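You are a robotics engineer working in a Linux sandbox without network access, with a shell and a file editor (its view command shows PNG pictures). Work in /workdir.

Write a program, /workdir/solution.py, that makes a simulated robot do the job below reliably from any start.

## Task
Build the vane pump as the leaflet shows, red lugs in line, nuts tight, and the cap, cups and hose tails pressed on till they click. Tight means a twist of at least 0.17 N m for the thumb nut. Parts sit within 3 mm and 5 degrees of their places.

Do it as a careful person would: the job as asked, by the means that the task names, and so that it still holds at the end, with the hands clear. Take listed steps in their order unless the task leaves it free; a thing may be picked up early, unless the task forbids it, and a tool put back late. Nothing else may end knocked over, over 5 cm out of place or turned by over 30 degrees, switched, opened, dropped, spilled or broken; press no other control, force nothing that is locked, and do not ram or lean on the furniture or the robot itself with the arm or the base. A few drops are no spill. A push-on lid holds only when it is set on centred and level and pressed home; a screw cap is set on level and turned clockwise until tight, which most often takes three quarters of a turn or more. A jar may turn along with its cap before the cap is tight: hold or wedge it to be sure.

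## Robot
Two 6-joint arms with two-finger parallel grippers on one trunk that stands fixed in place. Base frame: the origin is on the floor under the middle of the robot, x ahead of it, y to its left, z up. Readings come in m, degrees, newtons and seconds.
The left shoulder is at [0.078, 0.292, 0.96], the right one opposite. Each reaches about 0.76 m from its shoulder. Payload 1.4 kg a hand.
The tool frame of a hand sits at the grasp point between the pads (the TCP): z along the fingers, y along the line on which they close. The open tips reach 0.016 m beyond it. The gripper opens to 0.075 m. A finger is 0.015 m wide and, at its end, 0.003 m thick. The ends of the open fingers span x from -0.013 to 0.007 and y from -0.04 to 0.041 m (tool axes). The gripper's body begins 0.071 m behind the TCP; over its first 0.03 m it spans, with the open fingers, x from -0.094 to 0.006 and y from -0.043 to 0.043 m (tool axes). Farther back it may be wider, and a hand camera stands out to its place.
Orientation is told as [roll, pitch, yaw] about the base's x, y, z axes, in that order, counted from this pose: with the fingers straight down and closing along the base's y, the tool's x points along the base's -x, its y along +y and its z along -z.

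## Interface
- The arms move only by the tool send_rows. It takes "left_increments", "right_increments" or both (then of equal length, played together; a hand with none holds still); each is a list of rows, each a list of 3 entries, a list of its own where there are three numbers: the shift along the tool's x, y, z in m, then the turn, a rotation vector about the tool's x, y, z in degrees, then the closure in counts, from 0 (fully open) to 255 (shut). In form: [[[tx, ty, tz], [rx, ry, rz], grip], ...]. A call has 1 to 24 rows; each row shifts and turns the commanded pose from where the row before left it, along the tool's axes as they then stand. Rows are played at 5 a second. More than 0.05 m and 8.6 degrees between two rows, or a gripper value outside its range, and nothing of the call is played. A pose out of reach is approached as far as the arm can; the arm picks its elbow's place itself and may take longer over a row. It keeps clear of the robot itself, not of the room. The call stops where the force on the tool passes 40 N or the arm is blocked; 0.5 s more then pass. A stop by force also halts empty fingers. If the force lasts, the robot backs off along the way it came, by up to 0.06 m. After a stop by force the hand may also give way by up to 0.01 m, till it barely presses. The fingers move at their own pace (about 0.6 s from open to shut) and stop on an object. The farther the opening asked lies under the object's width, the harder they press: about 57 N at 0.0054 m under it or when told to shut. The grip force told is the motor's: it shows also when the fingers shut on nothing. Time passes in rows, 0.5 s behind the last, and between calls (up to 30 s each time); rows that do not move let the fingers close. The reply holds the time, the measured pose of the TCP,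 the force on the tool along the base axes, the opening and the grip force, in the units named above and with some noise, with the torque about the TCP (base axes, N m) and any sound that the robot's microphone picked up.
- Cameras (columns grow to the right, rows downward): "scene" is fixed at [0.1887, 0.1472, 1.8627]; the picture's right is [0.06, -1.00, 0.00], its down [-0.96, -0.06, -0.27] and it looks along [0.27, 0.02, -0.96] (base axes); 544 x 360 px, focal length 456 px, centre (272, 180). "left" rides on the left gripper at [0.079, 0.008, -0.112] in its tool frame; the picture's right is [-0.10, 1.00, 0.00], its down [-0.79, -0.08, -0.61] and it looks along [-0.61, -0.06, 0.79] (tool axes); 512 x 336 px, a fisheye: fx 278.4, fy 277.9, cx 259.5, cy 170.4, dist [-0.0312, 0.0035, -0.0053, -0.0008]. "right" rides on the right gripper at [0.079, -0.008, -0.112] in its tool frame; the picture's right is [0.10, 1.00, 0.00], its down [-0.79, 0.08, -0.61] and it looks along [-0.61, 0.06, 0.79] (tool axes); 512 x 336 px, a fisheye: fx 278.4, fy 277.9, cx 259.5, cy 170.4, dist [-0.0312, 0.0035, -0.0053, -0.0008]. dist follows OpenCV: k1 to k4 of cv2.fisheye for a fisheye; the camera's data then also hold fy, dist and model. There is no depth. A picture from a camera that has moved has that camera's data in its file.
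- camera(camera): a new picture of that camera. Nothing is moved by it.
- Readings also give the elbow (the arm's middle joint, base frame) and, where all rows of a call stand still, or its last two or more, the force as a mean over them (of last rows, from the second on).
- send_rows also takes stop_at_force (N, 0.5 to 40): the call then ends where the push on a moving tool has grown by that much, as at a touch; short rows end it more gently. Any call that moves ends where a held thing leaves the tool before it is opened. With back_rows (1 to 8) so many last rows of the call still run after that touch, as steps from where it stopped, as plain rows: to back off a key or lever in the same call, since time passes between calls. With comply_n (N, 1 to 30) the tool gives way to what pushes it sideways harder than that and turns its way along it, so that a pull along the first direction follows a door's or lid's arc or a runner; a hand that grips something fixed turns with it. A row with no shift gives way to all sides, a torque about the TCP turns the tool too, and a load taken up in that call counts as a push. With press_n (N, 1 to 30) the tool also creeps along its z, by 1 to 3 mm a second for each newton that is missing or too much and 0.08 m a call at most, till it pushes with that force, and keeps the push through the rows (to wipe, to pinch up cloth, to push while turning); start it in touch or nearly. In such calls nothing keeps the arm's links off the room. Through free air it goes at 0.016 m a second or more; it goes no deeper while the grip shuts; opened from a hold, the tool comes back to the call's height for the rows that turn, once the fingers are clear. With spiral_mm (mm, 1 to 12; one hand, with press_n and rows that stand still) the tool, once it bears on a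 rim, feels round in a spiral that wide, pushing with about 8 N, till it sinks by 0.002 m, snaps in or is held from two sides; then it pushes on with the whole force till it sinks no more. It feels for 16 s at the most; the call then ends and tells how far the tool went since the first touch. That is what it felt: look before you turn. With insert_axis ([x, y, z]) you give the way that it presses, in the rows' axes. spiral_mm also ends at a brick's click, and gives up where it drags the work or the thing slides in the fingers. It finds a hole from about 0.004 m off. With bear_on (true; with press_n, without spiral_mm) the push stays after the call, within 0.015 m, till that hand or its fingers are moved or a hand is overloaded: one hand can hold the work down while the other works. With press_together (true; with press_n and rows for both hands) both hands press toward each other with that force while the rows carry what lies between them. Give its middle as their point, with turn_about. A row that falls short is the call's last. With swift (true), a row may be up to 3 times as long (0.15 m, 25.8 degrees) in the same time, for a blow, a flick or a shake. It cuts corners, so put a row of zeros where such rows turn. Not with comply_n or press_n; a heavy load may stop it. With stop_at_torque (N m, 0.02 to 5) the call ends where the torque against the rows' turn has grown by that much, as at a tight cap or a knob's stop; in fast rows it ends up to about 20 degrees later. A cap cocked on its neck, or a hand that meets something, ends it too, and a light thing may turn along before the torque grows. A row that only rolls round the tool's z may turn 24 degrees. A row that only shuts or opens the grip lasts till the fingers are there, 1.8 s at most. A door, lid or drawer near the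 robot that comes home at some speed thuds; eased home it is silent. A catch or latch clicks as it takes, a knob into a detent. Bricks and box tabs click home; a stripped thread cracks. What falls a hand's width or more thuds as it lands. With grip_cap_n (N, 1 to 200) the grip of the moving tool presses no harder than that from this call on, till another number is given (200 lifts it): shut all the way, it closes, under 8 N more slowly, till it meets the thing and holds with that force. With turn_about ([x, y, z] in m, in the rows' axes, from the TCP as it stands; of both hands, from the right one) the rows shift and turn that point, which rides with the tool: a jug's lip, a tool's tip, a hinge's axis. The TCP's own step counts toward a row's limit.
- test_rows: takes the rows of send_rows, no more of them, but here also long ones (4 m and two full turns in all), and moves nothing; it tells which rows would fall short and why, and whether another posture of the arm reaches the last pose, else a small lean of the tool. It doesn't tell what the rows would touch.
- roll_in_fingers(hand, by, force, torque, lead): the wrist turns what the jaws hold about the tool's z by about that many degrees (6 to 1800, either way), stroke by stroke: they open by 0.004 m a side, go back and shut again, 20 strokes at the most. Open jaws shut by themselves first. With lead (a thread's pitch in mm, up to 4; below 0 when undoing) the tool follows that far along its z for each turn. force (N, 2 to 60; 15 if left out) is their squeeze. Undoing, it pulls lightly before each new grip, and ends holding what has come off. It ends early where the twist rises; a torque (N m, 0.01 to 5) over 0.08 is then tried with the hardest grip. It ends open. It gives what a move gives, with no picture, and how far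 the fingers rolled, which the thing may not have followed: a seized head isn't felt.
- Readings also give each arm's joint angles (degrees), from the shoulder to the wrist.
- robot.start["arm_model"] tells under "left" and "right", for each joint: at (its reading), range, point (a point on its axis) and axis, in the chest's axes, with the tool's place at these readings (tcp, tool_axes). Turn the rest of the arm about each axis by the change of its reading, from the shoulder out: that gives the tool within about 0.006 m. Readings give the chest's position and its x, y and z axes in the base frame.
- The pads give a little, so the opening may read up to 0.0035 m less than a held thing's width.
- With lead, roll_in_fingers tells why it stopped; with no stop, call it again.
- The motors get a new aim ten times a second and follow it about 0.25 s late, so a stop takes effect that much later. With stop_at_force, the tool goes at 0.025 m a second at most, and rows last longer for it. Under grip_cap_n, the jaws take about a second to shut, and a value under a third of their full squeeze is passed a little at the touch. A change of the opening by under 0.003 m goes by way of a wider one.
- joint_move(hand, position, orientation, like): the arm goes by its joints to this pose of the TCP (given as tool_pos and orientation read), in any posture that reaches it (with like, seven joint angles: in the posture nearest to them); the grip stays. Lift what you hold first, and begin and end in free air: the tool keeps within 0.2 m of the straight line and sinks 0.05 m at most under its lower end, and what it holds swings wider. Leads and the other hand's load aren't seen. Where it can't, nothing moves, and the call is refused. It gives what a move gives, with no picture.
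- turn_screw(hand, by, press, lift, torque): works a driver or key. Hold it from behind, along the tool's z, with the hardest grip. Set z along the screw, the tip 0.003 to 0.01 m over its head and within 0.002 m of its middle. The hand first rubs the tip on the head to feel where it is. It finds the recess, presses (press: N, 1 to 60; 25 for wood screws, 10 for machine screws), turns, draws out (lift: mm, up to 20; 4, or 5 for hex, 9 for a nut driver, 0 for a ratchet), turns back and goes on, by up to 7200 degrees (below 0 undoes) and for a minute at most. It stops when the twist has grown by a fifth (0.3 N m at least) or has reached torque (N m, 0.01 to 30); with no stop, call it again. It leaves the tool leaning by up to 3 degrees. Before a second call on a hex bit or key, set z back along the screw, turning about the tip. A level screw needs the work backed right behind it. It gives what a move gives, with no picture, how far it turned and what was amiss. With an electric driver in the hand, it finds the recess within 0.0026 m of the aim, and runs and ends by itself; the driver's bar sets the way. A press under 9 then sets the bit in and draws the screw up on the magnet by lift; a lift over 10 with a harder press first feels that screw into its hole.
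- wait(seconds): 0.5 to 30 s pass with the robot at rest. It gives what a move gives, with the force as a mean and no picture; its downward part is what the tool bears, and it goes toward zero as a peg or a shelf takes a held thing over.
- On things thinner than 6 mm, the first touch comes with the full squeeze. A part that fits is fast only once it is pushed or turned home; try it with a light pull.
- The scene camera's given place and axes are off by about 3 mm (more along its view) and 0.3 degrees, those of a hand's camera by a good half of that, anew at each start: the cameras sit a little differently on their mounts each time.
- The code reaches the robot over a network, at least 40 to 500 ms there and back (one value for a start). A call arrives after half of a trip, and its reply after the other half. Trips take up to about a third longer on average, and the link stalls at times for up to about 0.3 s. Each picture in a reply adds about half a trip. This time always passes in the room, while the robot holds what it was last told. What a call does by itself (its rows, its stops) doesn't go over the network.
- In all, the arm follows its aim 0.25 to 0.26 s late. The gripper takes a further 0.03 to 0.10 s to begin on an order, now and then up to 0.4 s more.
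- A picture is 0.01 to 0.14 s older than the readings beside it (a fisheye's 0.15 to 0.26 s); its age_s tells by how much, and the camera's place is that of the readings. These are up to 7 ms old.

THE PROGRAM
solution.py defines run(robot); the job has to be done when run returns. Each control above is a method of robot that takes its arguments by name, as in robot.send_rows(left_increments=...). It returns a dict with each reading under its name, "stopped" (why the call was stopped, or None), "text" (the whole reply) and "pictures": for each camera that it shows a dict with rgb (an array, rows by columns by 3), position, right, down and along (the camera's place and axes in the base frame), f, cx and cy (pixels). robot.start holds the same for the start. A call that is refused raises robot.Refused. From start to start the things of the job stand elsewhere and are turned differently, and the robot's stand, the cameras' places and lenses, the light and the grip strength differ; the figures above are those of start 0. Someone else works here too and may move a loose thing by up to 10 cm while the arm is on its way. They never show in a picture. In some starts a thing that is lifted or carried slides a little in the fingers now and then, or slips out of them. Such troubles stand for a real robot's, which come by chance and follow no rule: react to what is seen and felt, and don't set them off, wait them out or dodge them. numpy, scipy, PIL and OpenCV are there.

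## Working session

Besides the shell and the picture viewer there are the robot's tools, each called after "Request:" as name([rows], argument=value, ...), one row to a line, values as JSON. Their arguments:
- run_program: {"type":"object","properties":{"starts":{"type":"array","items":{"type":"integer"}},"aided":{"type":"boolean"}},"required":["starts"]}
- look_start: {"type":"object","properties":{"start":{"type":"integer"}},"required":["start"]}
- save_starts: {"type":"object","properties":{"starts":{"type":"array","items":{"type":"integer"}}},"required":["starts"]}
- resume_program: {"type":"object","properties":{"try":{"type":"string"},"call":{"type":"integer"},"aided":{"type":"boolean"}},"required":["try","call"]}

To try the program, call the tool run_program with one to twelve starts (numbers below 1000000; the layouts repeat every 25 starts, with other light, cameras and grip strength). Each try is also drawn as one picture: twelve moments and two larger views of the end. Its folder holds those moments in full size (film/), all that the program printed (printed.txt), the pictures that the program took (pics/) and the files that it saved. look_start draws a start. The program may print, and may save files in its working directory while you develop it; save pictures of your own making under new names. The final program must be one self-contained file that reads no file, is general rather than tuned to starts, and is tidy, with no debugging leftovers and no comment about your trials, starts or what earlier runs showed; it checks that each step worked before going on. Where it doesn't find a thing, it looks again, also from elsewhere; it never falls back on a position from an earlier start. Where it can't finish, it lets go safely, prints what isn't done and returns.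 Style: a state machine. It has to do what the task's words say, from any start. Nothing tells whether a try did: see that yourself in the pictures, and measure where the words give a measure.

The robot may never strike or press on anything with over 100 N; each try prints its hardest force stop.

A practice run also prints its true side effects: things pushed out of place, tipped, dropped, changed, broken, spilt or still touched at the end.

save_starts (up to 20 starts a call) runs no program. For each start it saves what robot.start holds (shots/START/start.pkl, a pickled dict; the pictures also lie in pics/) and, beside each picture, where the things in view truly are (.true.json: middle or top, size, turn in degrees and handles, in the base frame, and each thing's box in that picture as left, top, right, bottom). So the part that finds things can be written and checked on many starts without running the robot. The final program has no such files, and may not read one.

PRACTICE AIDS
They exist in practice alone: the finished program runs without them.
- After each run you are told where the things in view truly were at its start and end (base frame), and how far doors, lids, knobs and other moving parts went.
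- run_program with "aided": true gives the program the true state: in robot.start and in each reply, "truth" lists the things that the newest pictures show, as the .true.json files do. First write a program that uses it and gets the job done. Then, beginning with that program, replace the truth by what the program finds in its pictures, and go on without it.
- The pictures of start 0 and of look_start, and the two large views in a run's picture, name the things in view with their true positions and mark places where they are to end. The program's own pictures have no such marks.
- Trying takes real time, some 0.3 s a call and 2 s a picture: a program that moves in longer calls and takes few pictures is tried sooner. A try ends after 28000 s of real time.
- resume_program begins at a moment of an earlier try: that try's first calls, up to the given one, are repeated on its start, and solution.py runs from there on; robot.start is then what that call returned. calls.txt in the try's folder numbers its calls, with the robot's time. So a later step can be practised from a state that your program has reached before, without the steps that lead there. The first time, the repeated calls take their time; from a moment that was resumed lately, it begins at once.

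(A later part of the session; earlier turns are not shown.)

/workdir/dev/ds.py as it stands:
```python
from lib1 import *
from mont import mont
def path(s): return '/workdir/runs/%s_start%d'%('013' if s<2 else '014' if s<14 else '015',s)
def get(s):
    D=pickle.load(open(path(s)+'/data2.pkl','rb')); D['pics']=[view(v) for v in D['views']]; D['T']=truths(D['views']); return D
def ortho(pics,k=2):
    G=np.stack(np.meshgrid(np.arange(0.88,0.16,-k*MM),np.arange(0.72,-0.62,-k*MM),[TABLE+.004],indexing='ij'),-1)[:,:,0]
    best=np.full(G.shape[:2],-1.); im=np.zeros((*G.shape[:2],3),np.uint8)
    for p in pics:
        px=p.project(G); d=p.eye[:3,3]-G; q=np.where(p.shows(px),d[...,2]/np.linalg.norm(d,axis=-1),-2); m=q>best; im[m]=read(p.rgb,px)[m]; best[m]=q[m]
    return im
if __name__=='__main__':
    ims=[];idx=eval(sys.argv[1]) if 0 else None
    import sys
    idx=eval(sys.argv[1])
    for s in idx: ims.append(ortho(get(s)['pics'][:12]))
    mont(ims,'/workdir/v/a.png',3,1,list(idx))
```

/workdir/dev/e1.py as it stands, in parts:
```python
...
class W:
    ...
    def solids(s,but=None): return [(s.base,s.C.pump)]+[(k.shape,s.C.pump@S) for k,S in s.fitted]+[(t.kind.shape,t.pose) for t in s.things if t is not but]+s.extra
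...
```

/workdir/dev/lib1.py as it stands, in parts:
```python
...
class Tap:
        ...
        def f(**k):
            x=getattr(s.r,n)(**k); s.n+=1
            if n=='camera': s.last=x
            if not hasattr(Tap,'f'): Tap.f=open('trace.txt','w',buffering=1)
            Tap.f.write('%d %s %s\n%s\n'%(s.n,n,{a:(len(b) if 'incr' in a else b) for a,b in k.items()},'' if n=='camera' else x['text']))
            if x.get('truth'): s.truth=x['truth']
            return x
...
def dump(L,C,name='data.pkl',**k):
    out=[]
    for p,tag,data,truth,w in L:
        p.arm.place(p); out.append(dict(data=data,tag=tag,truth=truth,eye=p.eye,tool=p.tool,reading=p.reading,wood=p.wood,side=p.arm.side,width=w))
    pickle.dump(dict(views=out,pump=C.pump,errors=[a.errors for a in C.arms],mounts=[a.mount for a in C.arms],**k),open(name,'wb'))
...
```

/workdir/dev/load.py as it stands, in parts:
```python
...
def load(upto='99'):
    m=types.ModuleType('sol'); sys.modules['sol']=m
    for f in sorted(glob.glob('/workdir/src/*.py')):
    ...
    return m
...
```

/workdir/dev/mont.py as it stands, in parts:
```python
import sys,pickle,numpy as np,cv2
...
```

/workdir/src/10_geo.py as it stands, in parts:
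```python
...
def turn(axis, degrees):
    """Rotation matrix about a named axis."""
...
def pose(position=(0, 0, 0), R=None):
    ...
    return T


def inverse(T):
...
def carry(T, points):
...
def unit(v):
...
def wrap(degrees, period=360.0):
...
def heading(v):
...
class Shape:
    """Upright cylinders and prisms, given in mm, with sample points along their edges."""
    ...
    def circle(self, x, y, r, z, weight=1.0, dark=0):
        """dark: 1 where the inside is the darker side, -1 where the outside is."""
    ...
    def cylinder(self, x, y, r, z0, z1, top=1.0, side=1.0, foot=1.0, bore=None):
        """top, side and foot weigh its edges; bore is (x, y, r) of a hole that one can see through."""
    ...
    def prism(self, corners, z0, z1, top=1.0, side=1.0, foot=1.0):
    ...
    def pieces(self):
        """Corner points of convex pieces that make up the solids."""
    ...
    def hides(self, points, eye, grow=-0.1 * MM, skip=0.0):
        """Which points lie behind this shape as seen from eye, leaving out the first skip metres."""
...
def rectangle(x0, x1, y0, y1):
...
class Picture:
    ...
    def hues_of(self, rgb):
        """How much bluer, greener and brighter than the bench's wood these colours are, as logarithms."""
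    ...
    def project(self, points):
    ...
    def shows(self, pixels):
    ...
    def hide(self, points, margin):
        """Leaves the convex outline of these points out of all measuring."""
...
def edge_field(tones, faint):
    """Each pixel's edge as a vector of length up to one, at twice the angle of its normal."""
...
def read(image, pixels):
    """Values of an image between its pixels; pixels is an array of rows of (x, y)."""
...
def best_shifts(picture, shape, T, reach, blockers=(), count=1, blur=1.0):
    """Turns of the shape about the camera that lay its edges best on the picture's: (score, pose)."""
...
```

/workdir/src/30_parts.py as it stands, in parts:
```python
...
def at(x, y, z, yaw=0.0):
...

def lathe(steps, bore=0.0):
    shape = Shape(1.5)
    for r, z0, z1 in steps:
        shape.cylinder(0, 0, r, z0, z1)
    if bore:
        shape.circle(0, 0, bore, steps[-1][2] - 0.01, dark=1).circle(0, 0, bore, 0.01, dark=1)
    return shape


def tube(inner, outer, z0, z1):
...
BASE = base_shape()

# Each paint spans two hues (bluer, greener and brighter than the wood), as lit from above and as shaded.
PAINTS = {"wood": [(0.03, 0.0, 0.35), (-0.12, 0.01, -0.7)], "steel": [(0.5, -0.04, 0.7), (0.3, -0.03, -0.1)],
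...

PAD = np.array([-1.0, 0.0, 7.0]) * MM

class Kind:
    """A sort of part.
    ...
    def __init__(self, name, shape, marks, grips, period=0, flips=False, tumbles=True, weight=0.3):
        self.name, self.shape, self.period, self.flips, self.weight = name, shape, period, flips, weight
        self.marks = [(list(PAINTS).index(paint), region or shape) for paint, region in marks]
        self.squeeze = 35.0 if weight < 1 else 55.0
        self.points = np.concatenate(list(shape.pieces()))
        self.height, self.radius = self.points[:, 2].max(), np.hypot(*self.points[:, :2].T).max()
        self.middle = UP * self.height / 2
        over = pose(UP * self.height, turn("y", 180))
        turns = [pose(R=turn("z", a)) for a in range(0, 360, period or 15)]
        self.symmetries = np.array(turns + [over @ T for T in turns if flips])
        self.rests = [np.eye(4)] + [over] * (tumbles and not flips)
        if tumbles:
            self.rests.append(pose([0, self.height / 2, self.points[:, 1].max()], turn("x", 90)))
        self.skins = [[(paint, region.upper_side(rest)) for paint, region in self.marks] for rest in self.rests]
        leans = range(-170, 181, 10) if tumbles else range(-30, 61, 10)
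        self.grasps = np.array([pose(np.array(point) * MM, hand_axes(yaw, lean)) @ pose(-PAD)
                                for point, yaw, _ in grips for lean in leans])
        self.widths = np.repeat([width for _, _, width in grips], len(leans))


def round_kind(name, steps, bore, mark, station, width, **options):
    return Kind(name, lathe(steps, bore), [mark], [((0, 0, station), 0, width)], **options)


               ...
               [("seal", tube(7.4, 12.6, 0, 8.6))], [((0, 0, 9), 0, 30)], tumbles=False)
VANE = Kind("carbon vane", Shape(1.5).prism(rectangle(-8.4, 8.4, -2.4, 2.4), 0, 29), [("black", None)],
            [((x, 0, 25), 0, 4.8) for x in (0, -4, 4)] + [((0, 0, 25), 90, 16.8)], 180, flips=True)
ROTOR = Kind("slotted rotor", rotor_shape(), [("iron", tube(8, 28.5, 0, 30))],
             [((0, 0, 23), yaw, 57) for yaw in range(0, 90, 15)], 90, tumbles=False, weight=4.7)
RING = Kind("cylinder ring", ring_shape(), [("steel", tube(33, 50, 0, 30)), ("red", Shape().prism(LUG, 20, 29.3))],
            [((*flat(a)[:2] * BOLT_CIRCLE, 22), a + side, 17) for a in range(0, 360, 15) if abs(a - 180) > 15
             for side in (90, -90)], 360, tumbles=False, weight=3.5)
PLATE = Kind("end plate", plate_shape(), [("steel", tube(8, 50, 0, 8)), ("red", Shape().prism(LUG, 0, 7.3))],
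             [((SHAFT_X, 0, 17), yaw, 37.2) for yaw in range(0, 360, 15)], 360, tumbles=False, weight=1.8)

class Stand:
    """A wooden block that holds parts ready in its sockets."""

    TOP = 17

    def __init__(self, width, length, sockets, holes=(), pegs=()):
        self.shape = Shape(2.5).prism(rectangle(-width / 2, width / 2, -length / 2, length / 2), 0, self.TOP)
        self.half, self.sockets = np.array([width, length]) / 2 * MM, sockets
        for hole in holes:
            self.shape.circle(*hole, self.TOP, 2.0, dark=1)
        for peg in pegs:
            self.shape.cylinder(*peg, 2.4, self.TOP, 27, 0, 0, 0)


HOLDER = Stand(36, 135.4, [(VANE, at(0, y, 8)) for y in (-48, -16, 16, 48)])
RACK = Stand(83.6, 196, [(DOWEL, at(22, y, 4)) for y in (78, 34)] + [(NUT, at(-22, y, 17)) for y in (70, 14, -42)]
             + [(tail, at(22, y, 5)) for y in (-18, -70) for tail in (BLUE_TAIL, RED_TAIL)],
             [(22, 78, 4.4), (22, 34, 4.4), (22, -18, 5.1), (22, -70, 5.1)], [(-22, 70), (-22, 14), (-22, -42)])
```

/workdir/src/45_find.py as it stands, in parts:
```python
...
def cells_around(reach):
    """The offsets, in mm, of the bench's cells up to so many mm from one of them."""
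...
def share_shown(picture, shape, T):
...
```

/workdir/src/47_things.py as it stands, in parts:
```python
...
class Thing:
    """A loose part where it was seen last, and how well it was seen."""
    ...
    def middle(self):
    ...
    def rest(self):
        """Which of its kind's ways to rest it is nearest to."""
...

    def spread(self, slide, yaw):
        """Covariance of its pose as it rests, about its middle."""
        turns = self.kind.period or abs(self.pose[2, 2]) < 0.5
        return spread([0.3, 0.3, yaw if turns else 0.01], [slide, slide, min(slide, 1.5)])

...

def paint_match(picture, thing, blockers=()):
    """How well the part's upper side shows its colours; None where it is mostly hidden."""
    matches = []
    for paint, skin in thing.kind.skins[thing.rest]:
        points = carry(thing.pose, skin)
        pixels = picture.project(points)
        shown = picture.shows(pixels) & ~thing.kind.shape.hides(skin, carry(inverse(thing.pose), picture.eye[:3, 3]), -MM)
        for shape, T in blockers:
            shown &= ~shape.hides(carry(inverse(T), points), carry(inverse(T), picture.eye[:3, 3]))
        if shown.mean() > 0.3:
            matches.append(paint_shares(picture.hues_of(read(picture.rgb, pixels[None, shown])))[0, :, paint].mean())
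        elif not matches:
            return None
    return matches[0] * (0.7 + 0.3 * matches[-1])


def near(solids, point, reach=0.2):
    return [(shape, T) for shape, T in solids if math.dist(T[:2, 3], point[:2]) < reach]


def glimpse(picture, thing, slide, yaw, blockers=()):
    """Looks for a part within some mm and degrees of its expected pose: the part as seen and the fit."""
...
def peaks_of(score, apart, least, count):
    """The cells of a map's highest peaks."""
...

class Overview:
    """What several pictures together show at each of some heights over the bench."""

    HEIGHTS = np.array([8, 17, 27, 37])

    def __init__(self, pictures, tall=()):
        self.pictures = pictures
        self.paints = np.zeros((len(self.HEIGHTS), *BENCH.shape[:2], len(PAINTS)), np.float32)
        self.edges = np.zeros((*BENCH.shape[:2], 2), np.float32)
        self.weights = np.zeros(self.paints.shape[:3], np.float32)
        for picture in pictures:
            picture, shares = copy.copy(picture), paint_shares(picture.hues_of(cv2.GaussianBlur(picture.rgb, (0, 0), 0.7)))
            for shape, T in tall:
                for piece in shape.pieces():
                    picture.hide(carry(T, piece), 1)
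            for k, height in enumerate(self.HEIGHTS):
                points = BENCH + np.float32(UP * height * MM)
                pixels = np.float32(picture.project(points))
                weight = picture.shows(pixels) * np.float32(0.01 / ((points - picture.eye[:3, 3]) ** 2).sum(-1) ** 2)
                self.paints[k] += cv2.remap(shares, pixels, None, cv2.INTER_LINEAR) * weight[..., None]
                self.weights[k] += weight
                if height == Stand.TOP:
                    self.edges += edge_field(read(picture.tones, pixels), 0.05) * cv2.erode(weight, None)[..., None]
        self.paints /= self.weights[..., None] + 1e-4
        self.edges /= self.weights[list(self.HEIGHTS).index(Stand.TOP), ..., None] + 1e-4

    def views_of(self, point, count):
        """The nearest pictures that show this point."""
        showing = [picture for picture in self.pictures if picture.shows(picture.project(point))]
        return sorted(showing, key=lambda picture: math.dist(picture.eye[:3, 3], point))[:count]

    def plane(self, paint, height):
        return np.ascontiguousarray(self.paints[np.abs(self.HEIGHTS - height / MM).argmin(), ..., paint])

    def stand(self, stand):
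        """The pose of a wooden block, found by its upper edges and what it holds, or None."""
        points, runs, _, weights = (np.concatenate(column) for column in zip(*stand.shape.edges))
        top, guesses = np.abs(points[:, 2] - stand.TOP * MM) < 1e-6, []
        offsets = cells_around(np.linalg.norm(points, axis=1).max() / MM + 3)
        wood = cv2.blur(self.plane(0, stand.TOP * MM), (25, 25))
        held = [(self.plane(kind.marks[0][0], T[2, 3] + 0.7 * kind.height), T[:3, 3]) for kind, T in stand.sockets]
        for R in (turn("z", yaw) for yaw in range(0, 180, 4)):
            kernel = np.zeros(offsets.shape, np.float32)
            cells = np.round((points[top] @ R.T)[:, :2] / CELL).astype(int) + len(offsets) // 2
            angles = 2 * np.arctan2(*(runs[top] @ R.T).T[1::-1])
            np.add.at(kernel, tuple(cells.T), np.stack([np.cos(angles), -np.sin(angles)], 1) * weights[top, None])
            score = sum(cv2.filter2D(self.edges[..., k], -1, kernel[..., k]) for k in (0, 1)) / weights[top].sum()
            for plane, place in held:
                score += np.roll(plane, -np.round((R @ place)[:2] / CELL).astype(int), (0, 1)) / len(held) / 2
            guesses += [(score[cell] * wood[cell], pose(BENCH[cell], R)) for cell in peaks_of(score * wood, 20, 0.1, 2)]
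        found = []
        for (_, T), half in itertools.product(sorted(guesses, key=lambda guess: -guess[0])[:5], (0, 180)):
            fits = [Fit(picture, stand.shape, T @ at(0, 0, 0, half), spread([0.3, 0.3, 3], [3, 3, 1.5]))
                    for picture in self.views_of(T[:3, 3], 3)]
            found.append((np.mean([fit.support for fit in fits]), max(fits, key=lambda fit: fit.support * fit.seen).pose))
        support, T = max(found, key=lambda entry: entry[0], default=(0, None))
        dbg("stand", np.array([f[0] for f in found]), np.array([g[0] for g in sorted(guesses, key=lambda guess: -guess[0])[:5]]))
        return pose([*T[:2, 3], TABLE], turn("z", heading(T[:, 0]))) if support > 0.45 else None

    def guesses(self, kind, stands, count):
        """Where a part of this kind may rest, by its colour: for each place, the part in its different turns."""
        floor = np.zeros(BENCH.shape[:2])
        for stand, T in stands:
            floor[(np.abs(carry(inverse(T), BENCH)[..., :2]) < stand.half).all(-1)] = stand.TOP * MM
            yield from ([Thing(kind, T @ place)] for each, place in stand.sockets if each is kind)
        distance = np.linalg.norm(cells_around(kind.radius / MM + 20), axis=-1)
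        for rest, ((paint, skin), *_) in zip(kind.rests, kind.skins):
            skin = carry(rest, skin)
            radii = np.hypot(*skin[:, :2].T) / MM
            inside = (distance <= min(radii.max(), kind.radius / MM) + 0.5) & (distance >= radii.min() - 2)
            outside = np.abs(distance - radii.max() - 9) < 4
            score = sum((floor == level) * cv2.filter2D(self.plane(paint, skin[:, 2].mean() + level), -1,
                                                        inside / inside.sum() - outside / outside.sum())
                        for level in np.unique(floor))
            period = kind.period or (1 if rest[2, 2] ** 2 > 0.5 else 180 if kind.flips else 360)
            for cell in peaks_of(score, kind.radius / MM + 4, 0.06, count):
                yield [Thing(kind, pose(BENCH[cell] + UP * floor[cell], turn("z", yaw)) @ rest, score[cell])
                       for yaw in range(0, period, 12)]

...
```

View /workdir/v/a.png

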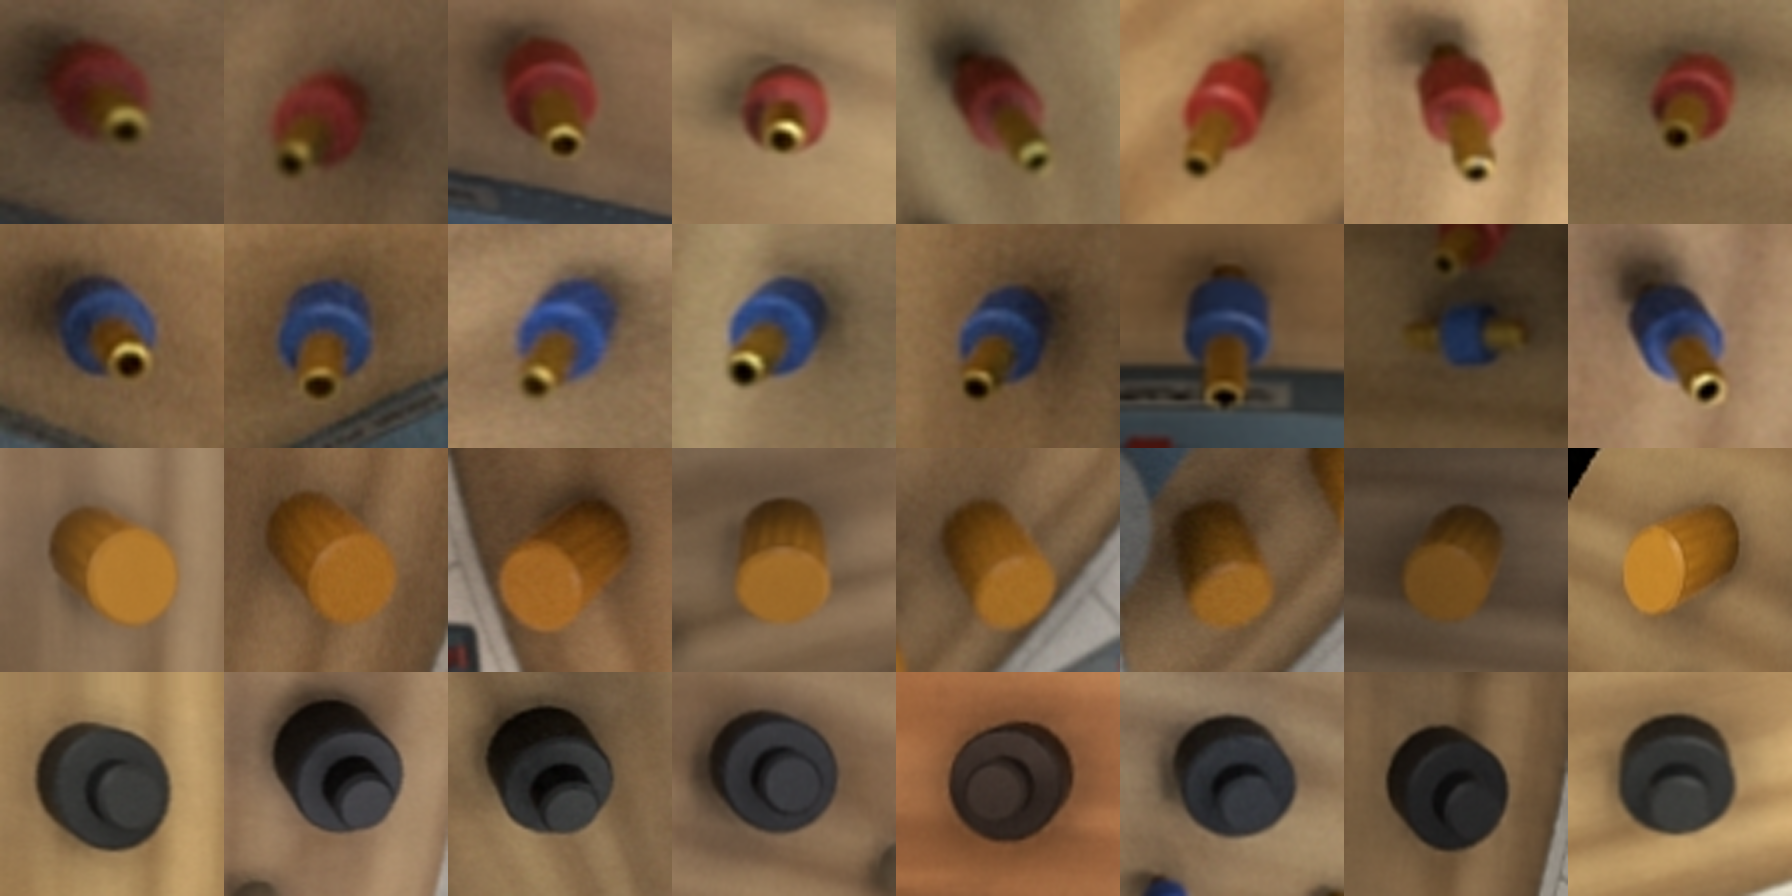

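```bash
cd /workdir; python - <<'E'
p='src/30_parts.py'; s=open(p).read()
a=s.index('# Each paint spans'); b=s.index('PAD = np')
s=s[:a]+'''# Each paint spans two hues (bluer, greener and brighter than the wood), give or take some blueness.
PAINTS = {"wood": ((0.03, 0.0, 0.35), (-0.12, 0.01, -0.7), 0.12), "steel": ((0.48, -0.04, 0.7), (0.36, -0.03, -0.1), 0.11),
          "iron": ((0.53, -0.04, -0.4), (0.25, -0.02, -1.2), 0.12), "black": ((0.46, -0.04, -0.5), (0.2, -0.02, -1.7), 0.14),
          "felt": ((0.28, 0.0, 0.55), (0.26, 0.0, 0.2), 0.055), "brass": ((-0.3, 0.2, 0.5), (-0.9, 0.3, -0.7), 0.18),
          "orange": ((-0.75, 0.2, 0.25), (-1.1, 0.3, -0.5), 0.12), "blue": ((0.9, -0.14, -0.4), (1.3, -0.17, -0.8), 0.2),
          "red": ((-0.4, -0.33, -0.45), (-0.75, -0.38, -1.1), 0.2), "seal": ((-0.1, -0.13, -0.1), (-0.4, -0.2, -0.5), 0.12)}


def paint_share(hues, paint):
    """For each of these hues, how likely it is to be this paint rather than wood or something else."""
    def likelihood(lit, shaded, leeway):
        scale = np.float32([1 / leeway, 16, 4])
        span, away = (np.float32(shaded) - np.float32(lit)) * scale, (hues - np.float32(lit)) * scale
        away -= np.clip(away @ span / (span @ span), 0, 1)[..., None] * span
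        return np.exp(-0.5 * np.einsum("...i,...i", away, away))

    own = likelihood(*PAINTS[paint])
    return own / (own + 0.1 + (0 if paint == "wood" else likelihood(*PAINTS["wood"])))


'''+s[b:]
s=s.replace("        self.marks = [(list(PAINTS).index(paint), region or shape) for paint, region in marks]\n","        self.paint, marks = marks[0][0], [(paint, region or shape) for paint, region in marks]\n")
s=s.replace("for paint, region in self.marks] for rest","for paint, region in marks] for rest")
s=s.replace('''            self.rests.append(pose([0, self.height / 2, self.points[:, 1].max()], turn("x", 90)))''','''            centre = next(marks[0][1].pieces())[:, 2].mean()
            self.rests.append(pose([0, centre, self.points[:, 1].max()], turn("x", 90)))''')
s=s.replace('''def lathe(steps, bore=0.0):
    shape = Shape(1.5)
    for r, z0, z1 in steps:
        shape.cylinder(0, 0, r, z0, z1)
    if bore:
        shape.circle(0, 0, bore, steps[-1][2] - 0.01, dark=1).circle(0, 0, bore, 0.01, dark=1)
    return shape
''','''def lathe(steps, upper_bore=0.0, lower_bore=0.0):
    shape = Shape(1.5)
    for r, z0, z1 in steps:
        shape.cylinder(0, 0, r, z0, z1)
    for bore, z in ((upper_bore, steps[-1][2] - 0.01), (lower_bore, 0.01)):
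        if bore:
            shape.circle(0, 0, bore, z, dark=1)
    return shape
''')
a=s.index('def round_kind'); b=s.index('VANE = Kind')
s=s[:a]+'''def round_kind(name, shape, mark, station, width, **options):
    return Kind(name, shape, [mark], [((0, 0, station), 0, width)], **options)


DOWEL = round_kind("dowel pin", lathe([(3.9, 0, 28)]), ("steel", None), 23, 7.8, flips=True)
NUT = round_kind("thumb nut", lathe([(5.9, 0, 12.2), (11, 12.2, 24)], 3.1, 3.1), ("brass", tube(3, 11, 12.2, 24)), 19, 22)
FILTER = round_kind("felt filter", lathe([(11, 0, 26)], 4.4, 4.4), ("felt", tube(4.4, 11, 0, 26)), 20, 22, flips=True)
CAP = round_kind("bearing cap", lathe([(22.5, 0, 22), (11, 22, 35)], 0, 19), ("black", None), 32, 22)
CUP = round_kind("filter cup", lathe([(17.5, 0, 41)], 0, 14), ("orange", None), 30, 35)
BLUE_TAIL, RED_TAIL = (round_kind(colour + " hose tail", lathe([(4.8, 0, 12), (10, 12, 26), (4.4, 26, 43)], 2.6, 2.6),
                                  (colour, tube(4.4, 10, 12, 26)), 26, 20) for colour in ("blue", "red"))
BEARING = round_kind("ball bearing", lathe([(15, 0, 8.6)], 5.1).circle(0, 0, 12.3, 8.6).circle(0, 0, 7.75, 8.6),
                     ("seal", tube(7.4, 12.6, 0, 8.6)), 9, 30, tumbles=False)
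'''+s[b:]
a=s.index('class Stand:')
s=s[:a]+'''class Stand:
    """A wooden block that holds parts ready in its sockets."""

    TOP = 17

    def __init__(self, width, length, sockets, holes=(), pegs=()):
        self.shape = Shape(2.5).prism(rectangle(-width / 2, width / 2, -length / 2, length / 2), 0, self.TOP)
        self.half, self.sockets = np.array([width, length]) / 2 * MM, sockets
        for x, y, r in holes:
            self.shape.circle(x, y, r, self.TOP, 2.0, dark=1)
            self.sockets += [(kind, at(x, y, 4.5)) for kind in (DOWEL, BLUE_TAIL, RED_TAIL)]
        for peg in pegs:
            self.shape.cylinder(*peg, 2.4, self.TOP, 27, 0, 0, 0)


HOLDER = Stand(36, 135.4, [(VANE, at(0, y, 8)) for y in (-48, -16, 16, 48)])
RACK = Stand(83.6, 196, [], [(22, 78, 4.4), (22, 34, 4.4), (22, -18, 5.1), (22, -70, 5.1)], [(-22, 70), (-22, 14), (-22, -42)])
'''
open(p,'w').write(s)

p='src/47_things.py'; s=open(p).read()
a=s.index('def paint_match'); b=s.index('def near(')
s=s[:a]+'''def paint_at(picture, pixels, paint):
    return float(paint_share(picture.hues_of(read(picture.rgb, pixels[None])), paint).mean()) if len(pixels) else 0.0


def paint_match(picture, thing, blockers=()):
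    """How well the part's upper side shows its colours; None where it is mostly hidden."""
    matches, eye = [], picture.eye[:3, 3]
    for paint, skin in thing.kind.skins[thing.rest]:
        points = carry(thing.pose, skin)
        shown = picture.shows(picture.project(points)) & ~thing.kind.shape.hides(skin, carry(inverse(thing.pose), eye), -MM)
        for shape, T in blockers:
            shown &= ~shape.hides(carry(inverse(T), points), carry(inverse(T), eye))
        if shown.mean() > 0.3:
            matches.append(paint_at(picture, picture.project(points[shown]), paint))
        elif not matches:
            return None
    return matches[0] * (0.7 + 0.3 * matches[-1])


def paint_beyond(picture, thing):
    """How much of what lies just outside the part's outline has its colour too."""
    hull = cv2.convexHull(np.float32(picture.project(carry(thing.pose, thing.kind.points))))[:, 0]
    ahead = np.roll(hull, -1, 0) - hull
    weights = np.cumsum(np.linalg.norm(ahead, axis=1))
    sides = np.searchsorted(weights, (np.arange(32) + 0.5) / 32 * weights[-1])
    pixels = hull[sides] + ahead[sides] / 2 + 3 * unit(ahead[sides])[:, ::-1] * [1, -1]
    return paint_at(picture, pixels[picture.shows(pixels)], thing.kind.paint)


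'''+s[b:]
a=s.index('class Overview'); b=s.index('    def views_of')
s=s[:a]+'''class Overview:
    """What several pictures together show at each of some heights over the bench."""

    HEIGHTS = np.array([8, 17, 27, 37])

    def __init__(self, pictures, tall=()):
        self.pictures = pictures
        self.paints = np.zeros((len(self.HEIGHTS), *BENCH.shape[:2], len(PAINTS)), np.float32)
        self.edges = np.zeros((*BENCH.shape[:2], 2), np.float32)
        self.weights = np.zeros(self.paints.shape[:3], np.float32)
        for picture in map(copy.copy, pictures):
            hues = picture.hues_of(cv2.GaussianBlur(picture.rgb, (0, 0), 0.7))
            shares = np.stack([paint_share(hues, paint) for paint in PAINTS], -1)
            for shape, T in tall:
                for piece in shape.pieces():
                    picture.hide(carry(T, piece), 1)
            for k, height in enumerate(self.HEIGHTS):
                points = BENCH + np.float32(UP * height * MM)
                pixels = cv2.resize(np.float32(picture.project(cv2.resize(points, None, fx=0.25, fy=0.25))), BENCH.shape[1::-1])
                weight = picture.shows(pixels) * np.float32(0.01 / ((points - picture.eye[:3, 3]) ** 2).sum(-1) ** 2)
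                self.paints[k] += cv2.remap(shares, pixels, None, cv2.INTER_LINEAR) * weight[..., None]
                self.weights[k] += weight
                if height == Stand.TOP:
                    self.edges += edge_field(read(picture.tones, pixels), 0.05) * cv2.erode(weight, None)[..., None]
        self.paints /= self.weights[..., None] + 1e-4
        self.edges /= self.weights[list(self.HEIGHTS).index(Stand.TOP), ..., None] + 1e-4
        self.bare = self.plane("wood", 0) > 0.55

'''+s[b:]
s=s.replace('''    def plane(self, paint, height):
        return np.ascontiguousarray(self.paints[np.abs(self.HEIGHTS - height / MM).argmin(), ..., paint])''','''    def plane(self, paint, height):
        return np.ascontiguousarray(self.paints[np.abs(self.HEIGHTS - height / MM).argmin(), ..., list(PAINTS).index(paint)])''')
s=s.replace("self.plane(0, stand.TOP","self.plane(\"wood\", stand.TOP").replace("kind.marks[0][0]","kind.paint")
s=s.replace('''        dbg("stand", np.array([f[0] for f in found]), np.array([g[0] for g in sorted(guesses, key=lambda guess: -guess[0])[:5]]))\n''','')
a=s.index('    def guesses(self')
s=s[:a]+'''    def guesses(self, kind, stands, where, count):
        """Where a part of this kind may rest, by its colour: for each place, the part in its different turns."""
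        floor = np.zeros(BENCH.shape[:2])
        for stand, T in stands:
            floor[(np.abs(carry(inverse(T), BENCH)[..., :2]) < stand.half).all(-1)] = stand.TOP * MM
            yield from ([Thing(kind, T @ place, 0.08)] for each, place in stand.sockets
                        if each is kind and where[cell_of((T @ place)[:3, 3])])
        distance = np.linalg.norm(cells_around(kind.radius / MM + 20), axis=-1)
        for rest, ((_, skin), *_) in zip(kind.rests, kind.skins):
            skin = carry(rest, skin)
            radii = np.hypot(*skin[:, :2].T) / MM
            inside = (distance <= min(radii.max(), kind.radius / MM) + 0.5) & (distance >= radii.min() - 2)
            outside = np.abs(distance - radii.max() - 9) < 4
            score = sum((floor == level) * cv2.filter2D(self.plane(kind.paint, skin[:, 2].mean() + level), -1,
                                                        inside / inside.sum() - outside / outside.sum())
                        for level in np.unique(floor)) * where
            period = kind.period or (1 if rest[2, 2] ** 2 > 0.5 else 180 if kind.flips else 360)
            for cell in peaks_of(score, kind.radius / MM + 4, max(0.08, 0.4 * score.max()), count):
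                yield [Thing(kind, pose(BENCH[cell] + UP * floor[cell], turn("z", yaw)) @ rest, 0.03 * rest[2, 2] ** 3)
                       for yaw in range(0, period, 12)]

    def judged(self, turns, blockers):
        """The best of these guesses at one part, refined and scored in the nearest pictures."""
        blockers, best = near(blockers, turns[0].middle), Thing(turns[0].kind, turns[0].pose)
        views = list(itertools.islice((picture for picture in self.views_of(best.middle, 8)
                                       if share_shown(picture, *best.solid) > 0.7
                                       and paint_match(picture, best, blockers) is not None), 3))
        if len(turns) > 1:
            turns.sort(key=lambda thing: -sum(best_shifts(picture, *thing.solid, 4)[0][0] * (paint_match(picture, thing) or 0)
                                              for picture in views[:2]))
        for guess in turns[:2] if views else ():
            seen = [glimpse(picture, guess, 3, 6, blockers)[0] for picture in views]
            scores = [each.score * (1 - paint_beyond(picture, each)) for picture, each in zip(views, seen)]
            thing = seen[int(np.argmax(scores))]
            thing.score = float(np.mean(scores)) + guess.score
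            best = max(best, thing, key=lambda each: each.score)
        return best

    def things(self, kinds, stands, solids, where):
        """Looks in these cells for one part of each kind listed, the large ones first."""
        found = []
        for kind in sorted(set(kinds), key=lambda kind: (-kind.radius, kind.name)):
            guesses = self.guesses(kind, stands, where & ~covered([thing.solid for thing in found], 2), 2 * kinds.count(kind) + 4)
            own = []
            for thing in sorted((self.judged(turns, solids) for turns in guesses), key=lambda thing: -thing.score):
                if thing.score > 0.3 and not any(thing.overlaps(other) for other in own):
                    own.append(thing)
            found += own[:kinds.count(kind)]
            self.spare = getattr(self, "spare", []) + own[kinds.count(kind):]  # dbg
        return found


def cell_of(point):
    return tuple(np.clip(np.round((point - BENCH[0, 0])[:2] / CELL).astype(int), 0, np.array(BENCH.shape[:2]) - 1))


def widened(cells, margin):
    return cv2.distanceTransform(np.uint8(~cells), cv2.DIST_L2, 3) <= margin * MM / CELL


def covered(solids, margin):
    """The bench's cells within some mm of these solids."""
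    cells = np.zeros(BENCH.shape[:2], np.uint8)
    for shape, T in solids:
        for piece in shape.pieces():
            corners = (carry(T, piece) - BENCH[0, 0])[:, 1::-1] / CELL
            cv2.fillConvexPoly(cells, cv2.convexHull(np.round(corners * 8).astype(np.int32)), 1, shift=3)
    return widened(cells > 0, margin)
'''
s=s.replace('''    def spread(self, slide, yaw):''','''    def overlaps(self, other):
        return math.dist(self.middle[:2], other.middle[:2]) < 0.8 * (self.kind.radius + other.kind.radius) + 3 * MM

    def spread(self, slide, yaw):''')
open(p,'w').write(s)
E
cd dev; cat > d3.py <<'E'
from ds import *
import sys
CNT={RING:1,PLATE:1,ROTOR:1,CAP:1,CUP:2,BEARING:1,FILTER:2,NUT:3,BLUE_TAIL:1,RED_TAIL:1,VANE:4,DOWEL:2}
for s in eval(sys.argv[1]):
    D=get(s); t0=time.time(); O=Overview(D['pics'],[(BASE,D['pump'])]); H,R=pickle.load(open('../v/stands%d.pkl'%s,'rb')); st=[(HOLDER,H),(RACK,R)]; t1=time.time()
    B=[(BASE,D['pump'])]+[(a.shape,T) for a,T in st]
    pump=covered(B[:1],0); top=~widened(~widened(O.bare|covered(B,5),60),57)
    L=O.things([k for k,n in CNT.items() for _ in range(n)],st,B,top&~pump)
    def tag(th):
        kind=th.kind; TT=[t for t in D['T'] if t['name']==kind.name]; s='%s%.2f%s'%(kind.name.split()[-1 if 'tail' not in kind.name else 0][:3],th.score,'' if not th.rest else 'R%d'%th.rest)
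        t=min(TT,key=lambda t:math.dist(t['centre'],th.middle),default=None); d=math.dist(t['centre'],th.middle)*1e3 if t else 99
        if d>11: return s+('?' if len(TT)<CNT[kind] else 'X')+'(%d,%d)'%tuple(th.middle[:2]*1e3)
        y=wrap(heading(th.pose[:,0])-t['yaw']-90*(kind in(RING,PLATE)),kind.period) if kind.period else 0
        return s+(' YAW%d'%y if abs(y)>4 else '')+('' if (t['tilt']>20)==(th.rest>0) else 'TILT')
    print(s,len(L),'%.0f+%.0fs'%(t1-t0,time.time()-t1),' '.join(tag(t) for t in L if t.score<0.5 or t.rest or 'X' in tag(t) or 'Y' in tag(t) or 'T' in tag(t) or '?' in tag(t) and t.kind not in (CUP,CAP)),'|| spare',' '.join(tag(t) for t in O.spare if t.score>.35))
    pickle.dump(([(t.kind.name,t.pose) for t in L],O.bare,top),open('../v/things%d.pkl'%s,'wb'))
E
export OMP_NUM_THREADS=1 OPENBLAS_NUM_THREADS=1; python d3.py 'range(0,25,2)' > ../v/l0.txt & python d3.py 'range(1,25,2)' > ../v/l1.txt; wait; cat ../v/l0.txt ../v/l1.txt | sort -n
```

```text
0 20 4+21s cup0.50?(351,114) nut0.65R2 red0.42 || spare fil0.44R1X(583,596) fil0.43X(641,596) fil0.38X(507,592) van0.38X(504,651) van0.38R1X(508,725) van0.38X(440,649) pin0.38X(502,597)
1 20 4+21s van0.40 || spare van0.39X(444,658) van0.37R1X(445,737) van0.37R1X(512,738) van0.35X(440,598)
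2 20 4+25s blu0.42 || spare fil0.48X(595,593) fil0.41X(535,594) van0.38X(401,709) van0.38X(464,709) van0.36R1X(402,665) pin0.38X(393,586)
3 20 5+22s red0.53?(258,-279) || spare fil0.44X(480,444) fil0.39X(543,445) van0.37X(404,564) pin0.44R1X(194,515) pin0.41X(195,527) pin0.38X(390,736)
4 20 4+25s blu0.53R2 red0.43 || spare fil0.46X(641,445) pin0.39X(438,442)
5 20 4+24s blu0.50 red0.47 || spare fil0.38X(542,443) pin0.48X(414,435) pin0.44X(350,435) pin0.42X(403,444) pin0.41X(387,720)
6 20 6+25s red0.47 || spare fil0.41X(640,543) fil0.38R1X(584,544) fil0.36X(507,541) van0.40R1X(517,734) van0.39R1X(508,673) van0.39X(442,600) van0.39R1X(443,737) van0.38R1X(515,613)
7 20 5+25s blu0.43 || spare fil0.41X(587,494) van0.37X(386,550) van0.36R1X(455,681)
8 20 5+24s  || spare fil0.36X(477,491) van0.42X(404,615) van0.39X(342,550) van0.37X(345,611) van0.36R1X(412,684)
9 20 5+22s blu0.49 red0.44 || spare fil0.36R1X(544,546) van0.40X(405,663) van0.38X(340,665) van0.37R1X(412,738) van0.35X(346,721) pin0.41X(351,534) pin0.40X(413,533) pin0.37X(338,535)
10 20 4+24s red0.48 || spare fil0.41X(540,591) fil0.37X(482,592) van0.43X(343,646) van0.39R1X(412,662) van0.36X(348,710)
11 20 5+23s red0.48 || spare fil0.47X(541,594) fil0.41X(481,594) van0.45X(344,709) van0.43X(343,646) van0.38X(407,652) van0.37X(407,710) van0.37X(413,587) pin0.38X(405,584) pin0.37X(341,584) pin0.36X(177,-254)
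12 20 4+24s bea0.49 || spare fil0.50X(592,596) fil0.43X(532,596) van0.41X(392,714) van0.39X(464,651) van0.38R1X(399,667) van0.37R1X(461,728)
13 20 4+22s nut0.49 || spare fil0.40X(542,595) van0.43X(345,647) van0.38X(407,652) van0.35R1X(348,666) pin0.40X(340,587)
14 20 4+23s cup0.48?(775,-310) cup0.38?(364,-311) red0.48 || spare fil0.51X(540,498) fil0.36X(603,498) van0.39X(451,672) van0.38X(391,611) van0.35X(388,558) van0.35R1X(392,684)
15 20 4+24s red0.46 van0.74 YAW4 || spare fil0.36X(478,442) van0.35X(405,439) pin0.39X(349,434)
16 20 4+23s bea0.42 red0.48 || spare fil0.41X(636,445) fil0.41X(577,445) fil0.39X(505,441) van0.37R1X(513,635) van0.36X(440,563) pin0.42X(484,721) pin0.39X(445,437)
17 20 4+22s red0.48 || spare fil0.40X(586,494) van0.39X(457,669) van0.37R1X(461,561) van0.37X(398,555)
18 20 4+24s red0.48?(512,-435) || spare fil0.37X(541,446) van0.36X(348,565) pin0.42X(352,438) pin0.38X(391,717)
19 20 4+24s red0.49 van0.50 || spare fil0.44R1X(597,594) fil0.39X(535,593) van0.39R1X(464,724) van0.38R1X(467,663) van0.38X(395,711) van0.36R1X(399,658) pin0.40X(404,585) pin0.37X(456,596)
20 20 4+25s blu0.49 red0.50 pin0.47 || spare fil0.38X(592,494) fil0.35X(532,493) van0.41R1X(460,680) van0.38X(454,613) van0.38X(454,557) van0.36R1X(398,678) van0.36X(393,610) van0.36X(390,553) pin0.46X(391,499) pin0.35X(606,504)
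21 20 4+21s  || spare fil0.38X(543,542) fil0.36X(483,542) van0.41X(347,658) van0.41X(343,597) van0.40R1X(411,733) van0.38R1X(348,734) van0.36X(406,604) van0.35X(408,661) pin0.41X(340,535) pin0.38X(194,-299) pin0.36X(355,538)
22 20 5+22s red0.49 || spare fil0.42X(643,595) fil0.35X(511,592) van0.40X(507,651) van0.40R1X(513,727) van0.36R1X(451,666) pin0.37X(454,588)
23 20 4+23s nut0.51R1 red0.45 || spare fil0.38R1X(594,494) van0.39R1X(463,684) van0.38X(394,611) van0.36X(398,554) van0.36X(458,667)
24 20 5+22s red0.48?(544,-143) || spare fil0.45X(544,593) fil0.38X(484,594) van0.47X(348,648) van0.46X(348,712) van0.37X(411,711) pin0.39X(418,584) pin0.38X(177,-293) pin0.36X(344,587)
```

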